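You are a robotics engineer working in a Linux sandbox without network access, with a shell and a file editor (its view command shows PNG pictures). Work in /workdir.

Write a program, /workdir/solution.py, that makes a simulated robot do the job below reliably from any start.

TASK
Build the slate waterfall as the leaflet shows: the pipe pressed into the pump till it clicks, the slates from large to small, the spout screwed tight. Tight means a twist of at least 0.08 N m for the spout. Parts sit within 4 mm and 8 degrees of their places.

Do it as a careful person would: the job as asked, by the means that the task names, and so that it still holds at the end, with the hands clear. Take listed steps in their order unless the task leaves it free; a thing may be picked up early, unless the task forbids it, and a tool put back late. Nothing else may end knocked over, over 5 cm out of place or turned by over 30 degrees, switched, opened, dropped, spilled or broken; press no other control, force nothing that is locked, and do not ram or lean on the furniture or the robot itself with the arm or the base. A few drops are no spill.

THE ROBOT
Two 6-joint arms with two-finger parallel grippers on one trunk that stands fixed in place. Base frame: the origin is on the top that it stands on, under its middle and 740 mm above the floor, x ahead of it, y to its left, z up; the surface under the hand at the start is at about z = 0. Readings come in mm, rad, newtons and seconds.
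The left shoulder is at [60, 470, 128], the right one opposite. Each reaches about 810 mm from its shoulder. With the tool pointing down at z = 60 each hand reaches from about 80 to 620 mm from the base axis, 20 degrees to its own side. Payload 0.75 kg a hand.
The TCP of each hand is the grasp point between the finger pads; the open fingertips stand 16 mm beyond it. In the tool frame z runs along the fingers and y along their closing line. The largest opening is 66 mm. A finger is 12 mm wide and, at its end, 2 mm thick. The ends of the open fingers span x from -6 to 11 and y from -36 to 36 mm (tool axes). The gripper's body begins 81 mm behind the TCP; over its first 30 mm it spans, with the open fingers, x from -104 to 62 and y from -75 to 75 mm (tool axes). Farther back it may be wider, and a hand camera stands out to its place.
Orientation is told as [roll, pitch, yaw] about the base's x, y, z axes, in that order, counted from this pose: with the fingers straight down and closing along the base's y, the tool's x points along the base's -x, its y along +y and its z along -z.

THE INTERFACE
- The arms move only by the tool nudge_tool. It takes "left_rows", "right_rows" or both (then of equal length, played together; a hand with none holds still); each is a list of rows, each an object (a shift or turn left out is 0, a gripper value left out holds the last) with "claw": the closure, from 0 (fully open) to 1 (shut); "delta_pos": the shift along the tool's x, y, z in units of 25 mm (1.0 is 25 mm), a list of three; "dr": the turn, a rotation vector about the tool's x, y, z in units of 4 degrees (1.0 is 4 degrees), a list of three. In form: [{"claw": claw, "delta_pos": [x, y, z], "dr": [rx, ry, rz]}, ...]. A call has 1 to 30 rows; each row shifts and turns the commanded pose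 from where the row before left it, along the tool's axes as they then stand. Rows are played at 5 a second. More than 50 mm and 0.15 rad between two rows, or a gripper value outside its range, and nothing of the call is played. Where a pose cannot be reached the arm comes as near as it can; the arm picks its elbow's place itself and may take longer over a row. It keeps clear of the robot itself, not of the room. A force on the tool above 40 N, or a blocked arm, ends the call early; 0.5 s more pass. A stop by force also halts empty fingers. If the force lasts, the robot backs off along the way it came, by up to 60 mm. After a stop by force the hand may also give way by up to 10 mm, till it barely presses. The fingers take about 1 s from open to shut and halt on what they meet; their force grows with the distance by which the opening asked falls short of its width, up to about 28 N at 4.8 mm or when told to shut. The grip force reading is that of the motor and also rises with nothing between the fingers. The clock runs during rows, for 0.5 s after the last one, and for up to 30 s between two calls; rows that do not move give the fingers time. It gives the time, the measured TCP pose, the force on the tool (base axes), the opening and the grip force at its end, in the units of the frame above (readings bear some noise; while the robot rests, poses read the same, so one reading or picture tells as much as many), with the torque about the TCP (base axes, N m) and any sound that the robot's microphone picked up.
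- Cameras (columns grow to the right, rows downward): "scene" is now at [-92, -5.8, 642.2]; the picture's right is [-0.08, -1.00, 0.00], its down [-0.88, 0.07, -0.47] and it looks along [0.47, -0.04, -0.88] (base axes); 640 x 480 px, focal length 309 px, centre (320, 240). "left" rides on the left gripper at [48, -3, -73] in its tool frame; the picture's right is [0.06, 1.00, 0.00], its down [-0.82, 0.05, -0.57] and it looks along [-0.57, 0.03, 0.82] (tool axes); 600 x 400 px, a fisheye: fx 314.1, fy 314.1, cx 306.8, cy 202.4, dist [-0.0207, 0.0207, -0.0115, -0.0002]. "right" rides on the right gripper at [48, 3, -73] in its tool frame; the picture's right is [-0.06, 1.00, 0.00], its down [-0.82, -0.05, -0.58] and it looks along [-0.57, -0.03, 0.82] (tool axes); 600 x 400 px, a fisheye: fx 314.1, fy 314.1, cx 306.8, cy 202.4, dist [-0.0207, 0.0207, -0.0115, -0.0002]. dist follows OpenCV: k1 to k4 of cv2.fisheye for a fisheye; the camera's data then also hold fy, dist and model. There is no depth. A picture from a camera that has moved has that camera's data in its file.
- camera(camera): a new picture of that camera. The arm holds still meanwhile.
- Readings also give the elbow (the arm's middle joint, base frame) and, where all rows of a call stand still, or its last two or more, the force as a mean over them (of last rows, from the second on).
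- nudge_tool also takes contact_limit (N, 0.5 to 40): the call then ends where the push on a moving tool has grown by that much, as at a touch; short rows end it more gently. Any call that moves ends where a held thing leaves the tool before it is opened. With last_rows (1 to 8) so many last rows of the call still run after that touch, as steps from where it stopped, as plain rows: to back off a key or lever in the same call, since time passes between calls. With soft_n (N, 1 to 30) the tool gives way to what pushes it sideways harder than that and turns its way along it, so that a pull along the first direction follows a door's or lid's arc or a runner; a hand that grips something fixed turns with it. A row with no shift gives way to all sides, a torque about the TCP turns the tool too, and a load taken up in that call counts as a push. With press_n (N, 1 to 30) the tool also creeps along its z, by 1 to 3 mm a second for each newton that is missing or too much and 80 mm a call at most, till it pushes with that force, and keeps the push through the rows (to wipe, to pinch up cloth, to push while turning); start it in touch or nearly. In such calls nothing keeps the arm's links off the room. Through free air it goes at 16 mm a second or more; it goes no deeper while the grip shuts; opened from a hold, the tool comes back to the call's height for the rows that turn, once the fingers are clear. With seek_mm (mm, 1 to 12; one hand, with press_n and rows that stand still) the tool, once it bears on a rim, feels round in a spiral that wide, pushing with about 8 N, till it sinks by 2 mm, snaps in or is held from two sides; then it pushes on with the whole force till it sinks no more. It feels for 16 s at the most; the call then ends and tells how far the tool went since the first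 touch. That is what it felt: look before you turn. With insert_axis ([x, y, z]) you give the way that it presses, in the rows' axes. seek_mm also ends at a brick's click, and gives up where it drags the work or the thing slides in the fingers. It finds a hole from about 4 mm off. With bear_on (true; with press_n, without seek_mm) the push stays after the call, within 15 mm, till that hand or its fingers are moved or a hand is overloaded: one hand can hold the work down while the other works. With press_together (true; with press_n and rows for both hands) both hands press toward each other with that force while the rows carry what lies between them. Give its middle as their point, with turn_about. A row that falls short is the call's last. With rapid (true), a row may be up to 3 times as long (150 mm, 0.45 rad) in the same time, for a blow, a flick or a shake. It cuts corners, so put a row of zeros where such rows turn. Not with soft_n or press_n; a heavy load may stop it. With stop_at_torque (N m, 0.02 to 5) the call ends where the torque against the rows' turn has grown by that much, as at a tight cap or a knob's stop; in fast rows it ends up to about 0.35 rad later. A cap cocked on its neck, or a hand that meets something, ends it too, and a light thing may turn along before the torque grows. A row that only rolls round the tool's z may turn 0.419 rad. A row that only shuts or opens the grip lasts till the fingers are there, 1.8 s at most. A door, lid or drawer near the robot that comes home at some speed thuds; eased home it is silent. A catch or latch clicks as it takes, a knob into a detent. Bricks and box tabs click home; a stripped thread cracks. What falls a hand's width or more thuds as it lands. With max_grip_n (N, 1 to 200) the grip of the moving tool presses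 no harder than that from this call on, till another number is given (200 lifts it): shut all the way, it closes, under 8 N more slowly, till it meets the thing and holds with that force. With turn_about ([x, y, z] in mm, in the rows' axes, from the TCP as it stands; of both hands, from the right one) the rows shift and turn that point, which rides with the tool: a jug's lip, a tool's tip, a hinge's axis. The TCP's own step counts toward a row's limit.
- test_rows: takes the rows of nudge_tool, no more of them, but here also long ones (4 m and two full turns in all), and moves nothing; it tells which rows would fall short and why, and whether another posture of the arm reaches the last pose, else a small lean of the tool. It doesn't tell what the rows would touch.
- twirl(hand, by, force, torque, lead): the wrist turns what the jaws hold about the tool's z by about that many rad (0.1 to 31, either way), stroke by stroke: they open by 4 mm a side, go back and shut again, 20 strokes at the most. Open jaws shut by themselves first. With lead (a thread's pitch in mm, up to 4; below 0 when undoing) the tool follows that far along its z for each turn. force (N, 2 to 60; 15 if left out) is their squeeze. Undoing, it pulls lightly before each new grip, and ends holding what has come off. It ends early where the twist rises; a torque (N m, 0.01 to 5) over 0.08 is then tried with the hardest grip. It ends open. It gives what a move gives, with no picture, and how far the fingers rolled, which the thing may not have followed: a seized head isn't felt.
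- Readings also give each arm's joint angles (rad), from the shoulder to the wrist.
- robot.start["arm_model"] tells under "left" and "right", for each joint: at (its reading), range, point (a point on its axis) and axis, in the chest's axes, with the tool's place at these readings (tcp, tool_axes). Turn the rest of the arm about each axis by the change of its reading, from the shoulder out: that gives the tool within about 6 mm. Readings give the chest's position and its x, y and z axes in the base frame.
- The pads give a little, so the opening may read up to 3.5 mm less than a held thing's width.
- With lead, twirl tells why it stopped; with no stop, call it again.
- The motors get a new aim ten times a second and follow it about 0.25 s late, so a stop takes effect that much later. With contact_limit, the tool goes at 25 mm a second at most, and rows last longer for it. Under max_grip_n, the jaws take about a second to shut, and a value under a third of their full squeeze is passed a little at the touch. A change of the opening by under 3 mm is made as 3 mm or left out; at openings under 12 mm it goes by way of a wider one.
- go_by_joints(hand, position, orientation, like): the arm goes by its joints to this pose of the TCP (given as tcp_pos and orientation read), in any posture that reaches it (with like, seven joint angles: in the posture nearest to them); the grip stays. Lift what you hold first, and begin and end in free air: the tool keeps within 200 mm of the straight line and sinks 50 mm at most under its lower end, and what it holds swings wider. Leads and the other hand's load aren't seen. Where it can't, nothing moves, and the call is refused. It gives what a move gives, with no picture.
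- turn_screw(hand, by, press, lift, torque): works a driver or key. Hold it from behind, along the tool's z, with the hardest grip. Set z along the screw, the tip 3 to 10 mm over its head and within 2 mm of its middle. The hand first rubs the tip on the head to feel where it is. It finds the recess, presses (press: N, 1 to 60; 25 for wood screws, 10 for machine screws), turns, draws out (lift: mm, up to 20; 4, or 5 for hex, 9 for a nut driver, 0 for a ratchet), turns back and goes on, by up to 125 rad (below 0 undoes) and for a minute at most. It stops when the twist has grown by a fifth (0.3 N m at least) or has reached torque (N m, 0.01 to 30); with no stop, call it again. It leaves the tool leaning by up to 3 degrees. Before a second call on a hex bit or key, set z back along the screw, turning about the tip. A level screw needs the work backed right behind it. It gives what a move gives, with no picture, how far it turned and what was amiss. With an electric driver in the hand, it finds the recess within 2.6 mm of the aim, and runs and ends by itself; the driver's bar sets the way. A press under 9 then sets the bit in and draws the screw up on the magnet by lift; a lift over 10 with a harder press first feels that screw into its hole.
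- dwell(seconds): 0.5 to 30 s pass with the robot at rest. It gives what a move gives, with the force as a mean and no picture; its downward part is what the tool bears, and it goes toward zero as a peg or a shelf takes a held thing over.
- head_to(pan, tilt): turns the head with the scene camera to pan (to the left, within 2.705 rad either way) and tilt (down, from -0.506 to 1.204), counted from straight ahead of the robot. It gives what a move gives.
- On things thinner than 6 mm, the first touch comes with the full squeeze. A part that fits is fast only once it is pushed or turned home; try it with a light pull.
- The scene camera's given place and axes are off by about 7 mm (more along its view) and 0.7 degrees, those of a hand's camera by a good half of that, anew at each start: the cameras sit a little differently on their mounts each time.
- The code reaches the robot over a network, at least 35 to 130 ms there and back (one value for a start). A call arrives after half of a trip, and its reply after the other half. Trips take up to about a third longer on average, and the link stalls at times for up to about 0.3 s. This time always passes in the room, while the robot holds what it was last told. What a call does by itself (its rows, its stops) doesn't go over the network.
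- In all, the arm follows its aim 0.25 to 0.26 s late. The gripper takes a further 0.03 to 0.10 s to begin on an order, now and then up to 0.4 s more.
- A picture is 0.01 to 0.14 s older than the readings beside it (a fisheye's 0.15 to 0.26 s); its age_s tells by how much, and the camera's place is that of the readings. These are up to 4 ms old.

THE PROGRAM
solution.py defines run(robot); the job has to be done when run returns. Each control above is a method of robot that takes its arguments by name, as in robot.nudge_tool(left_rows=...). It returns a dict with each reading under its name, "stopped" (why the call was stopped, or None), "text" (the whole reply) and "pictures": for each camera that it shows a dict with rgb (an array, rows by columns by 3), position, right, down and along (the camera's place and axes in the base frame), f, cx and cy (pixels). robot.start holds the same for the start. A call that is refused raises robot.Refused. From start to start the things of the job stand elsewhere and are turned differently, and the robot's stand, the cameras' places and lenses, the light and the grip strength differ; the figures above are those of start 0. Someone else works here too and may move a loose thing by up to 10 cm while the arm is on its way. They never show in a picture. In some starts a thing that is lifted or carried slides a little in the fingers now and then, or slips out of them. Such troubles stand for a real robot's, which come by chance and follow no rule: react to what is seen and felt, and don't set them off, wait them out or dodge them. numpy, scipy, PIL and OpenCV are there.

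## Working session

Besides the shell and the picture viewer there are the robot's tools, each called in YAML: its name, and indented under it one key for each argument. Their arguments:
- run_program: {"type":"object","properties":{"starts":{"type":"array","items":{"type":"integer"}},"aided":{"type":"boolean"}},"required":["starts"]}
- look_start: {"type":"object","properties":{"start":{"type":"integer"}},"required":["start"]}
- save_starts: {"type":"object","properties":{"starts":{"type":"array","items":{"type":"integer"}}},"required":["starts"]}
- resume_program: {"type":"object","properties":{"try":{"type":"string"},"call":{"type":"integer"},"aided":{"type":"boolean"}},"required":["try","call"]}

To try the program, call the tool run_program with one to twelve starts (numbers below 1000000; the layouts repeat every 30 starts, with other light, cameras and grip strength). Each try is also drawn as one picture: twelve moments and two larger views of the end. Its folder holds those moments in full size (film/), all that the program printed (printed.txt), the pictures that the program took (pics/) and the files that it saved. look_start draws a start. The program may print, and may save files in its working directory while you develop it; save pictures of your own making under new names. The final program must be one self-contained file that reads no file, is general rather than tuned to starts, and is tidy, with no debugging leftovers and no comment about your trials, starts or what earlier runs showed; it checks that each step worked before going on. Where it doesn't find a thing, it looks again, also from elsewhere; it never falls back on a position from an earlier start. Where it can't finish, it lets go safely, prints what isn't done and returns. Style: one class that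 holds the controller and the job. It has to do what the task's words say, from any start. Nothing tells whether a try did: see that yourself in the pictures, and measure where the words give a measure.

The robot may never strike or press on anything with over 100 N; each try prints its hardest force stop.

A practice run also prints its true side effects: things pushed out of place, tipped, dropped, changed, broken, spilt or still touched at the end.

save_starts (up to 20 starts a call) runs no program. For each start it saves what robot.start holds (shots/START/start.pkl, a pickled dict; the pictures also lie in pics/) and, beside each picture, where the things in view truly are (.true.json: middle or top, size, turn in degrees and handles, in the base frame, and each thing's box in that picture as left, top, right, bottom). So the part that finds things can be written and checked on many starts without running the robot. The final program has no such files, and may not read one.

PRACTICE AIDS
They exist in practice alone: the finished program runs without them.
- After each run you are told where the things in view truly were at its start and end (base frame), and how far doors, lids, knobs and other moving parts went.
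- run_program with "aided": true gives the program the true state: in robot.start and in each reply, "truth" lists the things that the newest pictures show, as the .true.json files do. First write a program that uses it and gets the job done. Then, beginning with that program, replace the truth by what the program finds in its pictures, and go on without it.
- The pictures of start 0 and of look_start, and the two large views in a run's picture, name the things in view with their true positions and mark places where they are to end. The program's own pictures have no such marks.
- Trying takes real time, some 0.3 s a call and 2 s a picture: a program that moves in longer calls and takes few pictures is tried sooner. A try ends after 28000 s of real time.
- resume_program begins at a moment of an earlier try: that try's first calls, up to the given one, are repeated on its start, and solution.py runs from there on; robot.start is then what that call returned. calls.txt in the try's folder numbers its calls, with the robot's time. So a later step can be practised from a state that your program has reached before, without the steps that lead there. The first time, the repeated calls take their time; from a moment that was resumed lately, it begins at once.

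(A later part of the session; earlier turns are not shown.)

```bash
cd /workdir && sed -n 1,480p src/g_job.py
```

```text
# ---------------------------------------------------------------- the job
# A check that fails raises a RuntimeError. After any trouble the hands are freed and the step is tried again.

PARKED = {hand: backward(hand, make_pose((115, side * 665, 300), tool_axes(side * 1.3)))
          for hand, side in zip(HANDS, (1, -1))}
SCENE_PANS = (-0.4, 0.05, 0.5)
CLUTTER_HEIGHT = 70
TRAVEL_HEIGHT = 100
CALIBRATION_VIEWS = ((0, 60, 330), (0, 85, 300), (-60, 65, 300), (60, 65, 300), (0, 42, 280), (-115, 70, 280),
                     (115, 70, 280), (-85, 45, 260), (85, 45, 260), (30, 40, 380), (-30, 40, 380), (0, 70, 400),
                     (0, 35, 450), (-40, 50, 330), (40, 50, 330), (160, 65, 280), (25, 35, 300), (-25, 35, 300),
                     (20, 50, 420), (-20, 50, 420), (40, 26, 350), (-20, 26, 430), (0, 26, 300), (0, 35, 360),
                     (0, 40, 480, 35), (0, 40, 480, -35), (0, 28, 420, 35), (0, 28, 420, -35), (25, 28, 480),
                     (-25, 28, 480), (0, 45, 520), (10, 35, 380, 25), (-10, 35, 380, -25))
TAP_OFFSETS = np.array([math.sqrt(k) * (turn(2, 2.4 * k) @ (1, 0, 0)) * (0.5, 0.35, 0) for k in range(30)])
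SINKS = [upright(0, 0, z) for z in (0, -4, -8, 4)]
SHIFTS = [upright(5, 0), upright(-5, 0),
          *(upright(0, 0, 0, angle) for size in np.radians([3, 6, 10, 16]) for angle in (size, -size))]
SWINGS = [upright(0, 0, 8) @ make_pose(rotation=turn(1, angle)) @ upright(0, 0, -8)
          for size in (0.12, 0.26, 0.4, 0.55) for angle in (size, -size)]
PAD = np.array([2.5, 0, 11])
PUSHES = (8, 15, 20, 25, 30)
STROKE_LEANS = np.radians([0, 10, 18, 26, 34, 42])
STROKE_STEP = math.radians(4)
STRIDE = 3
MOST_TURN = 6 * 2 * math.pi
ATTEMPTS = 7


def leanings(pose):
    """The ways in which the pipe may lean from this foot."""
    return [make_pose(pose[:3, 3], from_rotvec([*lean, 0]) @ turn(2, yaw_of(pose)))
            for lean in [(0, 0), *circle(0.04, count=6), *circle(0.08, count=12)]]


def doubts(thing):
    """What one view leaves open, as poses to start from and a spread: how the pipe leans in its stand,
    or how far along its length, and which way round, a fallen part lies."""
    shape = SHAPES[thing.kind]
    if thing.kind == "pipe":
        return leanings(thing.pose), [1, 1, 0, 0.03, 0.03, 0]
    return [thing.pose @ upright(share * shape.size[0], 0, 0, yaw) for share in np.linspace(-0.25, 0.25, 11)
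            for yaw in (0, math.pi)], slide_spread(shape)


def resists(twists):
    """Whether the last few twists, noisy as they are, show a thread that is well tight."""
    return any(sum(twists[-count:]) > 0.09 + 0.09 * count for count in (1, 2, 3))


class Builder:
    """Drives the two arms and builds the waterfall."""

    def __init__(self, robot):
        self.robot = robot
        self.random = np.random.default_rng(0)
        self.arms = {hand: Record(calibration=np.zeros(len(CALIBRATION_SPREAD)), sightings=[], held=None, parked=False)
                     for hand in HANDS}
        self.clicked = self.tight = False
        self.basin_lost = True
        self.note(robot.start)
        for hand, arm in self.arms.items():
            arm.aim = arm.q
            arm.mount = inverse(forward(hand, arm.q)) @ make_view(robot.start["pictures"][hand]).pose
        self.leaflets, self.stands, self.hints, self.refuted, self.loose, self.built = [], [], [], [], [], []
        self.basin = self.sighted_by = self.plan = self.lost_at = None
        self.overviews, self.setbacks, self.remarks, self.tested = [], [], [], {}
        self.regions = dict.fromkeys(KIT, TABLE)
        self.wall = wall_behind(upright(470, 0))

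    # ------------------------------------------------------------ readings and moves

    def note(self, reply):
        self.clicked |= any(sound in str(reply.get("heard")) for sound in ("snap", "click"))
        for hand, arm in self.arms.items():
            axes = Rotation.from_euler("xyz", reply[f"{hand}_orientation"]).as_matrix() @ TOOL_DOWN
            coarse = np.delete(reply[f"{hand}_joint angles"], 2) * JOINT_SIGN[hand]
            fine = backward(hand, make_pose(reply[f"{hand}_tcp_pos"], axes))
            arm.q = fine if fine is not None and np.abs(fine - coarse).max() < 0.01 else coarse
            arm.opening, arm.force = reply[f"{hand}_grip_width"], np.array(reply[f"{hand}_contact_force"])
            arm.twist = -axes[:, 2] @ reply[f"{hand}_moment"]
        return reply

    def call(self, control, **arguments):
        """Uses one of the robot's controls and notes the readings that it gives."""
        try:
            return self.note(getattr(self.robot, control)(**arguments))
        except self.robot.Refused as refusal:
            raise RuntimeError(f"the robot refused {control}: {refusal}") from None

    def tool(self, hand):
        return make_pose(*true_tool(hand, self.arms[hand].q, self.arms[hand].calibration))

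    def joints_for(self, hand, pose):
        """The motor readings that truly put the tool at this pose, or None if the arm can't take it."""
        calibration = self.arms[hand].calibration
        q = backward(hand, inverse(base_error(hand, calibration)) @ pose)
        if q is None:
            return None
        q = q - joint_errors(q - calibration[:6], calibration)
        return q if self.allowed(q) else None

    @staticmethod
    def allowed(q):
        return bool(((q > JOINT_LOW) & (q < JOINT_HIGH)).all())

    def rows_along(self, hand, poses):
        """The rows that take the commanded pose through these poses."""
        poses = [forward(hand, self.arms[hand].aim), *poses]
        return [{"delta_pos": (step[:3, 3] / 25).tolist(), "dr": (to_rotvec(step[:3, :3]) / math.radians(4)).tolist()}
                for step in (inverse(before) @ after for before, after in zip(poses, poses[1:]))]

    def play(self, hand, path):
        """Sends the arm through a list of joint vectors, one for each row; too long a step gets more rows."""
        arm, poses = self.arms[hand], []
        for before, after in zip([arm.aim, *path], path):
            step = inverse(forward(hand, before)) @ forward(hand, after)
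            count = int(max(norm(step[:3, 3]) / 42, norm(to_rotvec(step[:3, :3])) / 0.125)) + 1
            poses += [forward(hand, q) for q in np.linspace(before, after, count + 1)[1:]]
        rows, arm.parked = self.rows_along(hand, poses), False
        for first in range(0, len(rows), 30):
            reply = self.call("nudge_tool", **{f"{hand}_rows": rows[first:first + 30]})
            if reply["stopped"] or "would meet" in reply["text"]:
                arm.aim = arm.q
                raise RuntimeError(f"the {hand} arm was stopped: {reply['stopped'] or 'too near to the robot'}")
        arm.aim = path[-1]

    def accepted(self, hand, path, opening):
        """Asks the robot whether it would go down along this path of joint vectors, given from the bottom up."""
        key = (hand, *np.round(path[0], 2), round(opening))
        if key not in self.tested:
            joints = [*np.linspace(self.arms[hand].aim, path[-1], 10)[1:], *path[::-1]]
            rows = [dict(row, claw=1 - opening / FULL_OPENING)
                    for row in self.rows_along(hand, [forward(hand, q) for q in joints])]
            try:
                self.tested[key] = "fall short" not in self.robot.test_rows(**{f"{hand}_rows": rows})["text"]
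            except self.robot.Refused:
                return False
        return self.tested[key]

    def sweep(self, hand, corners, pace=1.0):
        """Moves smoothly through joint vectors, straight from one to the next, and comes to rest."""
        corners = np.array([self.arms[hand].q, *corners])
        fine = np.vstack([corners[:1], *(np.linspace(a, b, 12)[1:] for a, b in zip(corners, corners[1:]))])
        tcp, axes = chain(hand, fine)[2:]
        swivels = norm(to_rotvec(axes[1:] @ axes[:-1].transpose(0, 2, 1)))
        effort = np.maximum(norm(np.diff(tcp, axis=0)) / 33, swivels / 0.1)
        along = np.r_[0, np.cumsum(effort + 1e-6)] / pace
        speeds = np.minimum(1, 0.35 * np.arange(1, math.ceil(along[-1]) + 4))
        speeds = np.minimum(speeds, speeds[::-1])
        marks = np.r_[0, np.cumsum(speeds) / speeds.sum()] * along[-1]
        path = np.stack([np.interp(marks, along, joint) for joint in fine.T], 1)
        aims = path[1:] + lead(hand, path[1:], way_of(np.diff(path, axis=0)))
        self.play(hand, [*aims, aims[-1]])

    def rezero(self, hand):
        """Sets the commanded pose anew, since rows only tell steps from it."""
        aim = self.arms[hand].aim
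        pose = forward(hand, aim)
        orientation = Rotation.from_matrix(pose[:3, :3] @ TOOL_DOWN).as_euler("xyz")
        self.call("go_by_joints", hand=hand, position=pose[:3, 3].tolist(), orientation=orientation.tolist(),
                  like=np.insert(aim * JOINT_SIGN[hand], 2, 0).tolist())

    def set_opening(self, hand, opening, **options):
        row = {"claw": float(np.clip(1 - opening / FULL_OPENING, 0, 1))}
        self.call("nudge_tool", **{f"{hand}_rows": [row, row]}, **options)

    def slide(self, hand, pose, pace=0.7):
        """Moves the tool along a straight line."""
        start = self.tool(hand)
        swivel = to_rotvec(pose[:3, :3] @ start[:3, :3].T)
        count = int(norm(pose[:3, 3] - start[:3, 3]) // 15) + 1
        path = [self.joints_for(hand, make_pose(start[:3, 3] + share * (pose - start)[:3, 3],
                                                from_rotvec(share * swivel) @ start[:3, :3]))
                for share in np.arange(1, count + 1) / count]
        if any(q is None for q in path):
            raise RuntimeError(f"the {hand} arm can't reach along its line")
        self.sweep(hand, path, pace)

    def steer(self, hand, pose, point=(0, 0, 0), held_up=math.inf):
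        """One small, exact step toward a pose; tells by how much `point` of the tool has missed its place.
        If that stays less than `held_up` too high, what each joint lacks trims its lead for further steps."""
        arm, goal = self.arms[hand], self.joints_for(hand, pose)
        if goal is None:
            raise RuntimeError(f"the {hand} arm can't reach its goal")
        way = way_of(goal - arm.q)
        shares = np.array([1 + way, 1 - way]) / 2
        self.play(hand, [goal + lead(hand, goal, way) + (shares * arm.trim).sum(0)])
        miss = apply(self.tool(hand), point) - apply(pose, point)
        if miss[2] < held_up:
            arm.trim += 0.35 * shares * np.clip(goal - arm.q, -0.008, 0.008)
        return miss

    def begin_steering(self, hand):
        self.rezero(hand)
        self.arms[hand].trim = np.zeros((2, 6))

    # ------------------------------------------------------------ free space

    def screens(self, *without):
        """The boxes of all known things but these."""
        things = [thing for thing in (*self.leaflets, *self.stands, *self.loose, *self.built)
                  if not any(thing is x for x in without)]
        return [box for thing in things for box in boxes_of(thing, any(thing is x for x in self.loose))]

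    def obstacles(self, *without):
        return [*FIXTURES, self.wall, *self.screens(*without)]

    def clearance(self, hand, path, boxes, balls, floor=-100.0):
        """For each joint vector, how far the arm keeps from the boxes and above the floor."""
        path = np.atleast_2d(path)
        centres, radii = arm_balls(hand, path + joint_errors(path, self.arms[hand].calibration), balls)
        return np.minimum(gaps(centres, radii, boxes), centres[..., 2] - radii - floor).min(1)

    def balls(self, hand):
        arm = self.arms[hand]
        return np.vstack([hand_balls(arm.opening)] + ([balls_of(arm.held.kind, arm.held.pose)] if arm.held else []))

    def route(self, hand, goal):
        """Joint vectors to pass on the way to the goal, well clear of everything; None if there is no such way."""
        start, boxes, balls = self.arms[hand].q, self.obstacles(), self.balls(hand)
        ends = self.clearance(hand, [start, goal], boxes, balls, CLUTTER_HEIGHT)
        if ends[1] < 8:
            return None
        for attempt in range(80):
            shares = ([], [0.5], [0.15, 0.85])[min(attempt, 2 - attempt % 2)]
            middles = [start + (goal - start) * share for share in shares]
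            lift = self.random.uniform(0, 0.6) * np.array([0, -1, 0, 0, 0.6, 0])
            corners = np.array([start, *(q + lift + self.random.normal(size=6) * attempt / 250 for q in middles), goal])
            if not self.allowed(corners[1:]):
                continue
            path = np.vstack([np.linspace(a, b, int(np.abs(b - a).max() / 0.05) + 3)
                              for a, b in zip(corners, corners[1:])])
            along = np.r_[0, np.cumsum(norm(np.diff(chain(hand, path)[2], axis=0)))]
            needed = np.minimum(np.minimum(ends[0] - 3 + 0.15 * along, ends[1] - 3 + 0.15 * (along[-1] - along)), 28)
            if (self.clearance(hand, path, boxes, balls, CLUTTER_HEIGHT) >= needed).all():
                return corners[1:]
        return None

    def travel(self, hand, goal):
        """Takes the arm to these joint angles, the other one being parked. Tells whether there was a way."""
        if goal is None:
            return False
        corners = self.route(hand, goal)
        if corners is None:
            return False
        if goal is not PARKED[hand]:
            self.park(OTHER[hand])
        self.sweep(hand, corners, 0.85 if self.arms[hand].held else 1.0)
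        if np.abs(self.arms[hand].q - goal).max() > 0.05:
            self.rezero(hand)
        return True

    def park(self, hand):
        if not self.arms[hand].parked:
            if not self.travel(hand, PARKED[hand]):
                raise RuntimeError(f"the {hand} arm finds no way to its rest")
            self.arms[hand].parked = True

    # ------------------------------------------------------------ pictures

    def picture(self, hand):
        arm = self.arms[hand]
        self.call("dwell", seconds=0.5)
        view = make_view(self.robot.camera(camera=hand)["pictures"][hand])
        fine = backward(hand, view.pose @ inverse(arm.mount))
        arm.q = fine if fine is not None and np.abs(fine - arm.q).max() < 0.01 else arm.q
        view.hand, view.q, view.mount = hand, arm.q, arm.mount
        view.pose = true_mount(arm.mount, arm.calibration)
        for side in (1, -1):
            hide(view, (FINGER_CORNERS + (0, arm.opening / 2, 0)) * (1, side, 1), 3 if arm.sightings else 15)
        view.pose = self.tool(hand) @ view.pose
        hide_robot(view, self.arms)
        return view

    def look(self, hand, point, options):
        """A picture of a point from the first of the options that the arm can take; None if it can take none.
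        Each is the azimuth from the arm's own direction and the elevation in degrees, the distance, and perhaps
        an angle by which the camera aims past the point."""
        arm = self.arms[hand]
        eye = true_mount(arm.mount, arm.calibration)[:3, 3]
        outward = math.atan2(*(point - SHOULDER[hand])[1::-1])
        for option in options:
            azimuth, elevation, distance, past = (*option, 0)[:4]
            heading, slope = outward + math.radians(azimuth), math.radians(elevation)
            axes = tool_axes(heading + math.radians(past), math.radians(65 + abs(past) / 3) - slope)
            sight = turn(2, heading) @ (math.cos(slope), 0, -math.sin(slope))
            q = self.joints_for(hand, make_pose(point - distance * sight - axes @ eye, axes))
            if q is not None and self.clearance(hand, q, self.obstacles(), self.balls(hand), CLUTTER_HEIGHT)[0] > 22 \
                    and self.travel(hand, q):
                if arm.held is None and arm.opening < FULL_OPENING - 4:
                    self.set_opening(hand, FULL_OPENING)
                return self.picture(hand)
        return None

    def look_down(self, hand, point, distance):
        """A picture from above, a little different each time."""
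        aside, higher = self.random.uniform(-1, 1, 2) * (15, 5)
        options = [(azimuth + aside, elevation + higher, distance + extra) for elevation in (70, 60, 80, 50, 42)
                   for extra in (0, 50, 110) for azimuth in (0, 50, -50, 100, -100, 150, -150)]
        return self.look(hand, point, options)

    def look_aslant(self, hand, point, distance, side):
        """A picture from one side, a little different each time."""
        aside, higher = self.random.uniform(-1, 1, 2) * (7, 3)
        options = [(side * azimuth + aside, elevation + higher, distance + extra) for extra in (0, 40, 90)
                   for elevation in (50, 42, 60, 35) for azimuth in (45, 65, 30, 90, 15, 120)]
        return self.look(hand, point, options)

    # ------------------------------------------------------------ finding things

    def survey(self):
        """Takes stock of the table with the scene camera."""
        for hand in HANDS:
            self.park(hand)
        views = []
        for pan in SCENE_PANS:
            self.call("head_to", pan=pan, tilt=1.0)
            self.call("dwell", seconds=0.5)
            views.append(make_view(self.robot.camera(camera="scene")["pictures"]["scene"]))
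            hide_robot(views[-1], self.arms)
        if not self.leaflets:
            self.locate_leaflets(views)
        self.add_hints(views)
        if self.basin_lost:
            self.locate_basin(max(gather(views, "basin"), key=lambda hint: hint.score, default=None))
        self.overviews = views
        for view in views:
            self.mark_strangers(view)

    def mark_strangers(self, view):
        """Notes for each pixel whether it shows, or lies next to, something that isn't known."""
        unexplained = Record(lens=view.lens, pose=view.pose, free=clutter(view))
        for box in (*FEET, *self.screens(), make_box(self.basin.pose, SHAPES["basin"].size)):
            half = 1.08 * (box.half + box.rounding) + (10, 10, 1)
            unit = prism(circle(2, count=12) if box.cylinder else rectangle(2, 2), -1, 1)
            hide(unexplained, apply(inverse(box.frame), unit * half))
        speck = np.ones((5, 5) if view.hand else (1, 1))
        solid = cv2.erode(cv2.morphologyEx(unexplained.free, cv2.MORPH_CLOSE, speck), speck)
        view.strangers = cv2.dilate(solid, np.ones((13, 13) if view.hand else (5, 5)))

    def locate_leaflets(self, views):
        """Finds the job's leaflet, which stands before the wall, and those of the kits to either side."""
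        for corners in [(400, -350), (640, 550)], [(400, -1200), (640, -450)], [(230, 700), (480, 1250)]:
            hint = max(gather(views, "leaflet", corners), key=lambda hint: hint.score, default=None)
            if hint and hint.score > 0.3:
                self.leaflets.append(hint)
                if corners[0][1] < 0 < corners[1][1]:
                    self.wall = wall_behind(hint.pose)

    def locate_basin(self, hint):
        """Takes the best hint for the basin, at first or after it has been moved."""
        if hint and hint.score > 0.45:
            if self.basin is None:
                self.basin = Record(kind="basin", pose=hint.pose, step=None)
                self.built.append(self.basin)
            self.move_work(nearest_stance("basin", hint.pose, self.basin.pose))
            self.sort_hints()
        elif self.basin is None:
            raise RuntimeError("the basin wasn't found")
        self.basin_lost = False

    def lose_basin(self, trouble):
        self.basin_lost, self.sighted_by = True, None
        raise RuntimeError(trouble)

    def wanted(self, kind):
        return KIT[standing(kind)] - sum(thing.kind == standing(kind) for thing in self.built)

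    def add_hints(self, views, corners=TABLE, kinds=KIT):
        """Notes where the parts that are still wanted may be, each looked for in its own region."""
        for view in views:
            for leaflet in self.leaflets:
                hide(view, apply(leaflet.pose, LEAFLET_CORNERS), 1)
        for kind, region in self.regions.items():
            if standing(kind) in kinds and self.wanted(kind):
                self.hints += [hint for hint in gather(views, kind, np.clip(corners, *region))
                               if sum(old.kind == kind and apart(hint, old) < 20 for old in self.refuted) < 2]
        self.sort_hints()

    def sort_hints(self):
        """Takes the best hints that don't contradict each other for the loose things."""
        self.loose = []
        for hint in sorted(self.hints, key=lambda hint: -hint.score):
            if hint.score > 0.45 and len(self.at_hand(standing(hint.kind))) < self.wanted(hint.kind) \
                    and not any(overlap(hint, thing) for thing in self.loose + self.built):
                self.loose.append(hint)

    def at_hand(self, kind):
        return [thing for thing in self.loose if standing(thing.kind) == kind]

    def forget(self, thing, kinds=SHAPES):
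        self.hints = [hint for hint in self.hints if hint.kind not in kinds or apart(hint, thing) > 20]
        self.sort_hints()

    def nearer_hand(self, point):
        return min(HANDS, key=lambda hand: norm(point[:2] - SHOULDER[hand][:2]))

    def find(self, kind):
        """A loose thing of this kind, confirmed from close by. Looks again, and from elsewhere, as needed."""
        searches = self.searches(kind)
        while True:
            if self.at_hand(kind):
                thing = max(self.at_hand(kind), key=lambda thing: thing.score)
                if self.confirm(self.nearer_hand(thing.pose[:3, 3]), thing):
                    return thing
            elif not next(searches, False):
                raise RuntimeError(f"no {kind} was found")

    def searches(self, kind):
        """Each turn of this generator looks for hints in one more way; the last gives weaker hints their chance."""
        self.survey()
        yield True
        beyond = self.basin.pose[:2, 3] * (1, 1.2) + (130, 0)
        for x, y in [beyond, (130, 660), (230, 470), (230, -470), (380, 620), (400, 330), (150, 220), (150, -220),
                     (400, -250), (600, -250), (400, 0), (600, 330), (420, -500), (100, 0), (130, -640)]:
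            self.scan(np.array([min(x, 560), y, 0.0]), kind)
            yield True
        for hint in self.hints:
            hint.score += 0.12 * (standing(hint.kind) == kind)
        self.sort_hints()
        yield True

    def scan(self, point, kind):
        """Looks for parts of one kind round a point of the table."""
        self.calibrate(self.nearer_hand(point))
        view = self.look_down(self.nearer_hand(point), point, 290)
        if view:
            self.add_hints([view], point[:2] + [[-260], [260]], [kind])

    def confirm(self, hand, thing):
        """Looks at a thing from close by and corrects its pose. If it isn't there, what is there is noted instead."""
        self.calibrate(hand)
        shape, kinds = SHAPES[thing.kind], [kind for kind in self.regions if standing(kind) == standing(thing.kind)]
        point, distance = apply(thing.pose, 0.6 * shape.size[2] * UP), 180 + 0.5 * max(shape.size)
        side = self.random.choice((1, -1))
        aslant = thing.kind in ("pump", "pipe", "cup", *FALLEN)
        view = self.look_aslant(hand, point, distance, side) if aslant else None
        view = view or self.look_down(hand, point, distance)
        found, thing.views = view and self.recognise(view, thing, 22, 180), [view] if view else []
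        if found and standing(thing.kind) == "pump":
            thing.views += filter(None, [self.look_aslant(hand, point, distance, -side),
                                         self.look_down(hand, point, distance)])
            thing.kind, thing.pose = tell_face(thing.views, thing.pose, self.screens(thing))
        elif found and (thing.kind == "pipe" or len(kinds) > 1):
            thing.views += filter(None, [self.look_aslant(hand, point, distance, -side)])
            found = self.resolve(thing, [] if "pipe" in kinds else kinds)
        if found:
            for other in self.loose:
                if other is not thing and apart(other, thing) < 220:
                    self.recognise(view, other, 16, 12)
            for view in thing.views:
                self.mark_strangers(view)
        else:
            self.refuted.append(Record(kind=thing.kind, pose=thing.pose))
            self.forget(thing, [thing.kind])
            self.add_hints(thing.views[:1], thing.pose[:2, 3] + [[-140], [140]])
        return found

    def recognise(self, view, thing, reach, swivel):
        """Corrects a thing's pose if the view shows it within `reach` mm and `swivel` degrees of that pose."""
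        alike = likeness(beside_table(view), SHAPES[thing.kind])
        found = locate(view, thing.kind, thing.pose, reach, swivel, alike, self.screens(thing))
        if found.score > 0.5:
            thing.pose, thing.score = found.pose, 1 + found.score
        return found.score > 0.5

    def resolve(self, thing, kinds):
        """Settles from all of a thing's views what one leaves open, and as which of these kinds it lies."""
        guesses = [thing, *(locate(view, kind, thing.pose, 22, 180, likeness(beside_table(view), SHAPES[kind]))
                            for kind in kinds for view in thing.views)]
        result, thing.kind = max(((self.best_fit(thing.views, SHAPES[guess.kind], thing, *doubts(guess)), guess.kind)
                                  for guess in guesses), key=lambda option: option[0].support)
        thing.pose = result.pose
        return thing.kind == "pipe" or result.support > 0.55

    def best_fit(self, views, shape, thing, starts, spread):
        return max((fit(views, shape, start, spread, (6, 4, 3, 2, 2), self.screens(thing)) for start in starts),
```

```bash
cd /workdir && sed -n 480,960p src/g_job.py
```

```text
        return max((fit(views, shape, start, spread, (6, 4, 3, 2, 2), self.screens(thing)) for start in starts),
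                   key=lambda result: result.support)

    # ------------------------------------------------------------ calibration and the work in progress

    def sight_basin(self, view, pose, reach):
        """The best fit of the basin near this pose, in a view whose own pose is in doubt."""
        shape, screens, results = SHAPES["basin"], self.screens(self.basin), []
        for share in (-0.045, -0.015, 0.015, 0.045):
            start = shifted(pose, share * (pose[:3, 3] - view.pose[:3, 3]))
            start = search(view, shape, start, reach, np.radians(np.arange(-6, 7, 2)), motion="swing")
            results.append(fit([view], shape, start, [30, 30, 15, 0.05, 0.05, 0.1], (6, 4, 3, 2, 2), screens))
        return max(results, key=lambda result: result.support)

    def repose(self, view):
        """Gives a hand's view the pose that follows from the calibration as it now stands."""
        arm = self.arms[view.hand]
        view.pose = make_pose(*true_tool(view.hand, view.q, arm.calibration)) @ true_mount(arm.mount, arm.calibration)

    def calibrate(self, hand):
        """Finds the errors of an arm's joints and of its camera's mount from views of the basin, once."""
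        arm = self.arms[hand]
        if arm.sightings:
            return
        site, views, sightings = make_site(self.basin.pose, 1.5 if self.sighted_by else 15), [], []
        arm.calibration[:] = 0
        for option in CALIBRATION_VIEWS:
            view = self.look(hand, apply(upright(*site.place), 30 * UP), [option]) if len(views) < 9 else None
            result = view and self.sight_basin(view, upright(*site.place), 30 if len(views) > 1 else 60)
            if result and result.support > 0.62 and result.seen > 0.4:
                views.append(view)
                sightings.append(make_sighting(result.matches[0], site))
                adjust(sightings, arm.calibration)
        for index, view in enumerate(views):
            self.repose(view)
            result = fit([view], SHAPES["basin"], upright(*site.place), [5, 5, 5, 0.02, 0.02, 0.02], (4, 3, 2, 2),
                         self.screens(self.basin))
            if result.support > 0.62:
                sightings[index] = make_sighting(result.matches[0], site)
        while len(sightings) >= 5:
            errors = adjust(sightings, arm.calibration)
            if max(errors) < 0.7:
                arm.sightings = sightings
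                if self.sighted_by is None:
                    self.move_work(upright(*site.place))
                return
            del sightings[np.argmax(errors)]
        arm.calibration[:] = 0
        self.lose_basin(f"the {hand} hand's views of the basin don't agree")

    def move_work(self, pose):
        """Gives the basin a new pose, and all that is built in it."""
        change = pose @ inverse(self.basin.pose)
        for thing in self.built:
            thing.pose = pose if thing is self.basin else change @ thing.pose

    def part(self, kind):
        return next((thing for thing in self.built if thing.kind == kind), None)

    def inspect(self, hand):
        """Two views of the work from different sides. They update the basin, the calibration and the pipe."""
        self.calibrate(hand)
        arm, shape, pipe = self.arms[hand], SHAPES["basin"], self.part("pipe")
        point, distance = (apply(self.basin.pose, 130 * UP), 215) if pipe else (apply(self.basin.pose, 35 * UP), 210)
        views = []
        for side in (1, -1):
            view = self.look_aslant(hand, point, distance, side)
            if view is None:
                raise RuntimeError(f"the {hand} hand can't get a view of the basin")
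            views.append(view)
        starts = [search(view, shape, self.basin.pose, 12, np.radians([-2, -1, 0, 1, 2])) for view in views]
        results = [fit(views, shape, start, slide_spread(shape), screens=self.screens(self.basin))
                   for start in (self.basin.pose, *starts)]
        self.move_work(max(results, key=lambda result: result.support).pose)
        site = make_site(self.basin.pose)
        results = [fit([view], shape, self.basin.pose, [2, 2, 2, 0.01, 0.01, 0.01], screens=self.screens(self.basin))
                   for view in views]
        if min(result.support for result in results) < 0.55:
            self.lose_basin("the basin isn't where it was")
        arm.sightings += [make_sighting(result.matches[0], site) for result in results]
        adjust(arm.sightings, arm.calibration)
        self.move_work(upright(*site.place))
        for view in views:
            self.repose(view)
        self.sighted_by = hand
        watched = ("pump",) if not pipe else ("deck", SLATES[-1]) if self.part("spout") else ("deck", "pipe")
        for thing in self.built[1:]:
            thing.views = []
            if thing is self.built[-1] or thing.kind in watched:
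                self.measure(views, thing)

    def measure(self, views, thing):
        """Fits a built part, starting from its place, and notes whether it is seen there."""
        shape = SHAPES.get(f"built {thing.kind}", SHAPES[thing.kind])
        starts = [nearest_stance(thing.kind, self.goal(thing.step), thing.pose)]
        spread = [2, 2, 2, 0.02, 0.02, 0 if shape.round else 0.3 if thing.kind in SLATES else 0.08]
        if thing.kind == "pipe":
            starts, spread = leanings(starts[0]), [0.7, 0.7, 0.7, 0.03, 0.03, 0]
        if thing.kind in SLATES:
            starts = [starts[0] @ upright(0, 0, 0, yaw) for yaw in np.linspace(-1.5, 1.5, 21)]
        if thing.kind == "spout":
            starts = [search(view, shape, shifted(starts[0], rise * UP), 14) for rise in (0, 2.5, 5) for view in views]
        result = self.best_fit(views, shape, thing, starts, spread)
        thing.support, thing.seen, thing.views = result.support, result.support > 0.45, views
        thing.pose = result.pose if thing.seen else starts[0]

    # ------------------------------------------------------------ choosing a grip

    def opening_for(self, hand, path, grip, boxes):
        """How wide the fingers may open round a part along this path, and how far the arm then keeps from the boxes."""
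        for spare in (16, 11, 7):
            opening = min(grip.width + spare, FULL_OPENING) if grip.width else 0
            gap = self.clearance(hand, path, boxes, hand_balls(opening)).min()
            if gap > 3 or gap < -5:
                break
        return opening, gap

    def shaft(self, hand, tool, height):
        """The joint vectors from just under this pose of the tool up by `height`; None if the arm can't take them."""
        path = [self.joints_for(hand, shifted(tool, rise * UP)) for rise in np.linspace(-3, height, 4)]
        return None if any(q is None for q in path) else np.array(path)

    def access(self, hand, kind, pose, grip, top, boxes, carried=True):
        """The cost of coming straight down from height `top` to a part at `pose`; infinite if that can't be done."""
        path = self.shaft(hand, pose @ grip.pose, top - pose[2, 3]) if grip.pose[2, 2] < -0.6 else None
        if path is None:
            return math.inf
        opening, gap = self.opening_for(hand, path, grip, boxes)
        balls = np.vstack([hand_balls(opening), balls_of(kind, inverse(grip.pose))]) if carried else hand_balls(opening)
        room = gaps(*arm_balls(hand, path, hand_balls(opening)), GUARDS).min()
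        if gap < 0.5 or room < -15 or self.clearance(hand, path[-1], boxes, balls)[0] < 10:
            return math.inf
        if room < 28 and not self.accepted(hand, path, min(opening + 6, FULL_OPENING)):
            return math.inf
        stretch = max(0, 0.9 - path[:, 2].min()) * 3 + max(0, 0.55 - path[:, 4].min()) * 4
        strain = stretch + norm(path[0, [3, 5]] * (0.35, 0.18))
        return 10 / (gap + 1.5) + 8 / max(opening - grip.width, 4) - 0.5 + strain + 0.08 * max(0, 15 - room)

    def best_pick(self, hand, thing, grip):
        """The cheapest (cost, stance) for taking a loose thing with this grip."""
        boxes = self.obstacles(thing)
        options = [(self.access(hand, thing.kind, pose, grip, TRAVEL_HEIGHT, boxes) + self.crowding(thing, pose, grip),
                    pose) for pose in stances(thing.kind, thing.pose)]
        return min(options, key=lambda option: option[0])

    def crowding(self, thing, pose, grip):
        """A cost for unknown things that show where the hand would come down; close views count the most."""
        balls = hand_balls(min(grip.width + 16, FULL_OPENING))
        points = apply(pose @ grip.pose, balls[:, :3])[:, None] + (balls[:, 3, None, None] + 3) * UNDERSIDE
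        points = points[points[..., 2] < CLUTTER_HEIGHT]
        strange, shown = np.zeros(len(points)), 0.05
        for view in (*getattr(thing, "views", ()), *self.overviews):
            uv = pixels(view, points)
            weight = sample(view.free, uv) * (1 if view.hand else 0.1)
            strange, shown = strange + weight * sample(view.strangers, uv), shown + weight
        return 1.5 * np.sort(strange / shown * np.minimum(1, (CLUTTER_HEIGHT - points[:, 2]) / 30))[-6:].sum()

    def best_place(self, hand, step, grip, pose=None, top=None):
        """The cheapest (cost, stance) for setting a part in its place with this grip, or for gripping it at `pose`."""
        boxes, carried, top = self.surroundings(step), pose is None, top or self.hover_height(step)
        pose = shifted(self.goal(step), (step.rest - step.place[2, 3]) * UP) if carried else pose
        return min(((self.access(hand, step.kind, stance, grip, top, boxes, carried), stance)
                    for stance in stances(step.kind, pose)), key=lambda option: option[0])

    def surroundings(self, step):
        """What the hand has to keep clear of at a part's place."""
        beside = ("basin", "cup") if step.kind in ("pipe", "spout") else ("basin", "cup", "pipe", "spout")
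        return self.obstacles(*(thing for thing in self.built if thing.kind not in beside or thing.step is step))

    @staticmethod
    def hover_height(step):
        return PIPE_TOP + 25 if step.guide == "pipe" else TRAVEL_HEIGHT + 20 * (step.kind == "cup")

    def goal(self, step):
        """Where a part is to end: over the middle of its guide, and turned with the basin."""
        base = self.part("deck").pose if step.guide == "deck" else self.basin.pose
        goal = upright(*base[:2, 3], 0, yaw_of(base)) @ step.place
        if step.guide == "pump":
            pump = self.part("pump").pose
            goal = upright(*apply(pump, 34 * UP)[:2], goal[2, 3], yaw_of(pump))
        return self.on_pipe(goal) if step.guide == "pipe" else goal

    def on_pipe(self, pose):
        """The pose, shifted sideways onto the pipe's axis."""
        pipe = self.part("pipe").pose
        along = np.clip((pose[2, 3] + 5 - pipe[2, 3]) / pipe[2, 2], 0, 158)
        return make_pose(np.r_[apply(pipe, along * UP)[:2], pose[2, 3]], pose[:3, :3])

    def cheapest(self, hold, pick, place=lambda hand, grip: (0, None)):
        """The best hand and grip, given what the pick and the placing cost with each; None if none will do.
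        Hands and leans that have had trouble in this step count as dearer."""
        best = None
        for hand, way, lean in itertools.product(HANDS, hold.ways, hold.leans):
            grip = make_grip(hold, lean, *way)
            troubled = [plan.grip.lean for plan in self.setbacks if plan and plan.hand == hand]
            bias = grip.cost + 0.3 * (hand != self.sighted_by) + 0.4 * len(troubled) + 0.6 * troubled.count(lean) ** 2
            pick_cost, start = pick(hand, grip)
            if pick_cost + bias < (best.cost if best else math.inf):
                place_cost, end = place(hand, grip)
                if pick_cost + place_cost + bias < (best.cost if best else math.inf):
                    best = Record(cost=pick_cost + place_cost + bias, hand=hand, grip=grip, start=start, end=end)
        return best

    def plan_direct(self, thing, step):
        return self.cheapest(HOLDS[thing.kind], lambda hand, grip: self.best_pick(hand, thing, grip),
                             lambda hand, grip: self.best_place(hand, step, rolled(grip, thing.kind, step.kind)))

    def free_spots(self, thing, kinds):
        """Places on the table that are clear of everything and near to both arms, the best first.
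        Each is given as the ways in which the thing may lie there, as one of these kinds."""
        boxes, radius = self.obstacles(thing), math.hypot(*SHAPES[thing.kind].size[:2]) / 2
        spots = table_grid(25, [(75, -325), (450, 326)])
        room = gaps(spots + 12 * UP, radius, boxes + [make_box(self.basin.pose, SHAPES["basin"].size)])
        reach = np.max([norm(spots[:, :2] - SHOULDER[hand][:2]) for hand in HANDS], axis=0)
        strewn = sum(sample(blur(view.strangers, 0.25 * radius + 3), pixels(view, spots)) for view in self.overviews)
        merit = np.where(room > 20, np.minimum(room, 70) - 0.3 * reach - 50 * strewn, -math.inf)
        for _ in range(8):
            if merit.max() > -math.inf:
                spot = spots[merit.argmax()]
                merit[norm(spots - spot) < 70] = -math.inf
                yield [Record(kind=kind, pose=upright(*spot, yaw)) for kind in kinds
                       for yaw in np.radians(np.arange(0, 360 / SHAPES[kind].symmetry, 45))]

    def plan_relay(self, thing, step):
        """A move to a free spot on the table from which the thing can be taken to its place.
        A fallen part may be turned toward standing on the way."""
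        def pick(hand, grip):
            return self.best_pick(hand, thing, grip)

        best, hold = None, HOLDS[thing.kind]
        usual = self.cheapest(hold, pick)
        cramped = not usual or usual.cost > 5
        makeshift = cramped and thing.kind in MAKESHIFTS and self.cheapest(MAKESHIFTS[thing.kind], pick)
        if makeshift and (not usual or makeshift.cost + 2 < usual.cost):
            hold = MAKESHIFTS[thing.kind]
        kinds = [kind for kind in dict.fromkeys([righter(thing.kind), thing.kind]) if kind != "pipe"]
        for spot in self.free_spots(thing, kinds) if usual or makeshift else ():
            for there in spot:
                first = self.cheapest(hold, pick, lambda hand, grip: self.best_pick(
                    hand, there, rolled(grip, thing.kind, there.kind)))
                if first:
                    second = self.plan_direct(there, step)
                    first.cost += min(second.cost if second else math.inf, DETOURS.get(there.kind, math.inf))
                    if first.cost < (best.cost if best else math.inf):
                        best, best.kind = first, there.kind
            if best and best.cost < 6:
                break
        return best

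    def plan_drag(self, slate):
        """A straight pull, with the shut fingertips in a slate's hole, to where there is more room round it."""
        boxes, points, options = self.obstacles(slate), balls_of(slate.kind, slate.pose)[:, :3], []
        for way in level(np.vstack([circle(2 * length, count=16) for length in (70, 120)]), 0):
            end, room = slate.pose[:3, 3] + way, gaps(points + np.linspace((0, 0, 0), way, 7)[:, None], 0, boxes).min(1)
            if room.min() > min(room[0], 6) - 1 and end[0] > 40:
                reach = max(norm(end[:2] - SHOULDER[hand][:2]) for hand in HANDS)
                options.append((min(room[-1], gaps(end, 0, GUARDS) - 30, 50) - 0.1 * (reach + norm(way)), way))
        for _, way in sorted(options, key=lambda option: -option[0])[:6]:
            def pull(hand, grip):
                return min(((sum(self.access(hand, slate.kind, pose, grip, TRAVEL_HEIGHT, boxes, False)
                                 for pose in (stance, shifted(stance, way))), stance)
                            for stance in stances(slate.kind, slate.pose)), key=lambda option: option[0])

            plan = self.cheapest(HOOK, pull)
            if plan:
                plan.end = shifted(plan.start, way)
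                return plan
        return None

    # ------------------------------------------------------------ taking hold

    def approach(self, thing, plan, top):
        """Brings the open fingers down round a thing, from where it would hang at height `top`. Returns its stance."""
        def tool(rise):
            return thing.pose @ upright(0, 0, rise) @ stance @ plan.grip.pose

        hand, self.plan, stance = plan.hand, plan, inverse(thing.pose) @ plan.start
        lift = top - plan.start[2, 3]
        if not any(self.travel(hand, self.joints_for(hand, tool(lift + extra))) for extra in (0, 30, 60)):
            raise RuntimeError(f"the {hand} arm finds no way to the {thing.kind}")
        self.slide(hand, tool(52))
        self.begin_steering(hand)
        self.sight_closely(self.picture(hand), thing)
        self.open_round(hand, tool(0), plan.grip, thing)
        for rise in (40, 30, 22, 15, 9, 4, 0):
            if self.steer(hand, tool(rise), PAD)[2] > 4 and self.arms[hand].force[2] > 7:
                raise RuntimeError(f"the fingers met something on their way to the {thing.kind}")
        return thing.pose @ stance

    def sight_closely(self, view, thing):
        """Corrects a thing's pose by a view from just over it, together with its earlier views if they agree."""
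        shape, wobble = SHAPES[thing.kind], 0.02 * (thing.kind == "pipe")
        spread = np.array([3, 3, 1.5, wobble, wobble, 0 if shape.round else 0.05])
        starts = [thing.pose, search(view, shape, thing.pose, 7)]
        joint = self.best_fit([*thing.views, view], shape, thing, starts, spread)
        alone = self.best_fit([view], shape, thing, starts, spread * (1, 1, 0.4, 0.3, 0.3, 1))
        if alone.support < 0.4:
            raise RuntimeError(f"the {thing.kind} isn't where it was")
        thing.pose = joint.pose if joint.matches[-1].agree.mean() > alone.support - 0.1 else alone.pose

    def open_round(self, hand, tool, grip, thing):
        """Opens the fingers as wide as is safe round a thing, for the tool at this pose and above it."""
        step, path = getattr(thing, "step", None), self.shaft(hand, tool, 50)
        boxes = self.surroundings(step) if step else self.obstacles(thing)
        self.set_opening(hand, self.opening_for(hand, self.arms[hand].q if path is None else path, grip, boxes)[0])

    def shut(self, hand, grip, kind):
        self.set_opening(hand, 0, max_grip_n=grip.squeeze)
        self.call("dwell", seconds=0.7)
        if not max(min(grip.width, SHAPES[kind].size[1]) - 7, 2) < self.arms[hand].opening < grip.width + 4:
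            raise RuntimeError(f"the fingers didn't get the {kind}")

    def pick(self, thing, plan, top=TRAVEL_HEIGHT):
        """Takes a thing and lifts it to height `top`."""
        hand, arm = plan.hand, self.arms[plan.hand]
        stance = self.approach(thing, plan, max(top, thing.pose[2, 3] + 52))
        self.shut(hand, plan.grip, thing.kind)
        arm.held = Record(kind=thing.kind, pose=inverse(self.tool(hand)) @ stance, width=arm.opening, grip=plan.grip,
                          support=None)
        arm.held.pose[1, 3] = inverse(plan.grip.pose)[1, 3]
        if thing.kind == "pipe":
            self.clicked = False
            self.stands = [Record(kind="stand", pose=upright(*stance[:2, 3], 0, yaw_of(stance)))]
        self.built = [other for other in self.built if other is not thing]
        self.forget(thing)
        self.rise(hand, top - thing.pose[2, 3])
        self.check_hold(hand)

    def drag(self, slate, plan):
        """Hooks the shut fingertips into a slate's hole and pulls it over the table."""
        start = self.approach(slate, plan, TRAVEL_HEIGHT) @ plan.grip.pose
        way = (plan.end - plan.start)[:3, 3] * (1, 1, 0)
        for step in np.linspace((0, 0, 0), way, int(norm(way) / 6))[1:]:
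            if norm(self.steer(plan.hand, shifted(start, step), PAD)[:2]) > 6:
                raise RuntimeError(f"the {slate.kind} doesn't follow the pull")
            slate.pose[:2, 3] = plan.start[:2, 3] + step[:2]
        self.rise(plan.hand, TRAVEL_HEIGHT)

    def plan_regrip(self, thing, hold, top, **placing):
        """A plan for gripping a part that is built in, with a hand that has inspected it."""
        def pick(hand, grip):
            return self.best_place(hand, thing.step, grip, thing.pose, top)

        plan = self.cheapest(HOLDS[hold], pick, **placing)
        if plan is None:
            raise RuntimeError(f"no hand can reach the {thing.kind} in its place")
        if plan.hand != self.sighted_by:
            self.inspect(plan.hand)
            plan.start = nearest_stance(thing.kind, thing.pose, plan.start)
        return plan

    def check_hold(self, hand, free=True):
        """Sees that the part is still in the fingers, and how it lies there. Most likely it has stayed or slid
        along its height; where it hangs `free`, a shift or a swing can be seen too."""
        arm = self.arms[hand]
        held, shape = arm.held, SHAPES.get(f"held {arm.held.kind}", SHAPES[arm.held.kind])
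        view = self.picture(hand)
        if arm.opening < held.width - 5:
            raise RuntimeError(f"the {held.kind} has slipped out of the fingers")
        tool, screens, usual = self.tool(hand), self.screens(), held.support or 0.75
        loose = np.array([2, 2, 2, 0.05, 0.05, 0 if shape.round else 0.05])
        firm = loose * (0, 1, 1, 1, 0, 0) if held.kind in ("pipe", "spacer", "spout") else loose

        def fitted(pose, spread, reaches=(10, 7, 5, 3, 2, 2)):
            return fit([view], shape, tool @ pose, spread, reaches, screens)

        best = fitted(held.pose, firm) if held.support is None else fitted(held.pose, 0.03 * firm, (2, 2))
        enough, shown = np.clip(best.support + 0.3, 0.5, usual - 0.15), 0.6 * best.seen
        slid = [held.pose @ sink for sink in SINKS]
        turned = [swing @ held.pose for swing in SWINGS] + [held.pose @ shift for shift in SHIFTS] if free else []
        for starts, spread, margin in (slid, firm, 0.08), (turned, loose, 0.15):
            rivals = [fitted(start, spread) for start in starts if best.support < usual - 0.15]
            better = [rival for rival in rivals
                      if rival.seen > shown and rival.support > max(best.support + margin, enough)]
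            best = max(better, key=lambda result: result.support, default=best)
        if best.support > min(enough, usual - 0.2):
            held.pose, held.support = inverse(tool) @ best.pose, np.clip(best.support, 0.7, 0.9)
        held.askew = best.support < 0.35 or norm(to_rotvec((held.pose @ held.grip.pose)[:3, :3])) > 0.2
        return view

    def held_pose(self, hand):
        return self.tool(hand) @ self.arms[hand].held.pose

    def rise(self, hand, height):
        self.slide(hand, shifted(self.tool(hand), height * UP))

    def let_go(self, hand, thing, top):
        """Opens the fingers a little and draws the hand straight up, till it is as if the thing hung at `top`."""
        arm, height = self.arms[hand], self.held_pose(hand)[2, 3]
        self.open_round(hand, self.tool(hand), arm.held.grip, thing)
        arm.held = None
        self.rise(hand, top - height)

    # ------------------------------------------------------------ setting down

    def regard_as(self, hand, kind):
        """Gives the held part the frame in which it is to be set down."""
        held = self.arms[hand].held
        held.pose = held.pose @ SHAPES[held.kind].lay @ inverse(SHAPES[kind].lay)
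        held.grip, held.kind = rolled(held.grip, held.kind, kind), kind

    def carry(self, hand, pose):
        arm = self.arms[hand]
        if not self.travel(hand, self.joints_for(hand, pose @ inverse(arm.held.pose))):
            raise RuntimeError(f"the {hand} arm finds no way with the {arm.held.kind}")
        self.begin_steering(hand)
        return self.check_hold(hand)

    def check_guide(self, hand, view, guide):
        """Sees that the basin is still there, and corrects the pose of what the held part is to go on or into,
        if enough of them shows past that part."""
        held = boxes_of(Record(kind=self.arms[hand].held.kind, pose=self.held_pose(hand)))
        for thing in self.basin, guide:
            shape = SHAPES[thing.kind]
            spread = [1, 1, 0.5, 0, 0, 0 if shape.round else 0.01]
            result = fit([view], shape, thing.pose, spread, (6, 4, 3, 2, 2), self.screens(thing) + held)
            if len(result.matches[0].agree) > 60 and result.support < 0.15 and thing is self.basin:
                self.lose_basin("the basin has been moved")
            if len(result.matches[0].agree) > 25 and result.support > 0.55 and thing is guide:
                guide.pose = result.pose

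    def steer_held(self, hand, pose, held_up=math.inf):
        held = self.arms[hand].held
        return self.steer(hand, pose @ inverse(held.pose), held.pose[:3, 3], held_up)

    def lower(self, hand, course, heights):
        """Lowers the held part through these heights along `course`, which gives its pose at each.
        Tells whether it has come to bear on something."""
        arm, least = self.arms[hand], math.inf
        for height in heights:
            least = min(least + 0.5, arm.force[2])
            behind = self.steer_held(hand, course(height))[2]
            if behind > max(2.2, 6 - 0.75 * (arm.force[2] - least)):
                return True
        return False

    def enter(self, hand, course, step):
        """Taps the held part lightly on its guide's opening, a little aside each time, till it sinks in."""
        ledge = step.entry
        for offset in TAP_OFFSETS[:8 if step.kind == "pipe" else None] @ turn(2, yaw_of(self.tool(hand))).T:
            for rise in (5, 2):
                self.steer_held(hand, shifted(course(ledge + rise), offset))
            for depth, needed in ((2, 0.8), (4.5, 2.2), (7, 3.5)):
                self.steer_held(hand, shifted(course(ledge - depth), offset), held_up=1.2)
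                height = self.held_pose(hand)[2, 3]
                if height < max(ledge - 3.5, step.rest + 1.5):
                    return True
                if height > ledge - needed:
                    break
            if step.kind == "pipe":
                self.steer_held(hand, course(step.entry + 8))
                self.sight_foot(hand, 0.8 * (height - step.entry))
            else:
                ledge = np.clip(height, step.entry - 2.5, step.entry + 2.5)
        return False

    def sight_foot(self, hand, excess):
        """One picture can't tell whether the pipe has slid or swung in the fingers. Once a touch has told by how
        much its foot was thought too high, a picture gives the swing."""
        held, view = self.arms[hand].held, self.picture(hand)
        tool = self.tool(hand)
        starts = [tool @ held.pose @ make_pose((0, 0, 43 - excess), turn(1, angle)) @ upright(0, 0, -43)
                  for angle in (0, 0.04, -0.04, 0.08, -0.08)]
        result = self.best_fit([view], SHAPES["held pipe"], held, starts, [0, 1, 0, 0.03, 0.05, 0])
        if result.support > 0.6:
            held.pose = inverse(tool) @ result.pose

    def insert(self, hand, step, goal):
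        """Takes the held part from just over its guide down till it bears on its seat. Tells whether it got there."""
        def course(height):
            pose = shifted(goal, (height - goal[2, 3]) * UP)
            return self.on_pipe(pose) if step.guide == "pipe" else pose

        if self.lower(hand, course, step.entry + np.array([24, 18, 13, 9, 6])) or not self.enter(hand, course, step):
            return False
        heights = np.r_[np.arange(step.entry - 12, step.rest + 3, -5),
                        np.arange(step.rest + 1, step.place[2, 3] - 12, -3)]
        borne = self.lower(hand, course, heights[heights < self.held_pose(hand)[2, 3]])
        if step.kind == "deck" and not self.seated(hand, step):
            borne = self.ease_in(hand, step, nearest_stance("deck", self.basin.pose @ step.place, goal))
        if not self.seated(hand, step):
```

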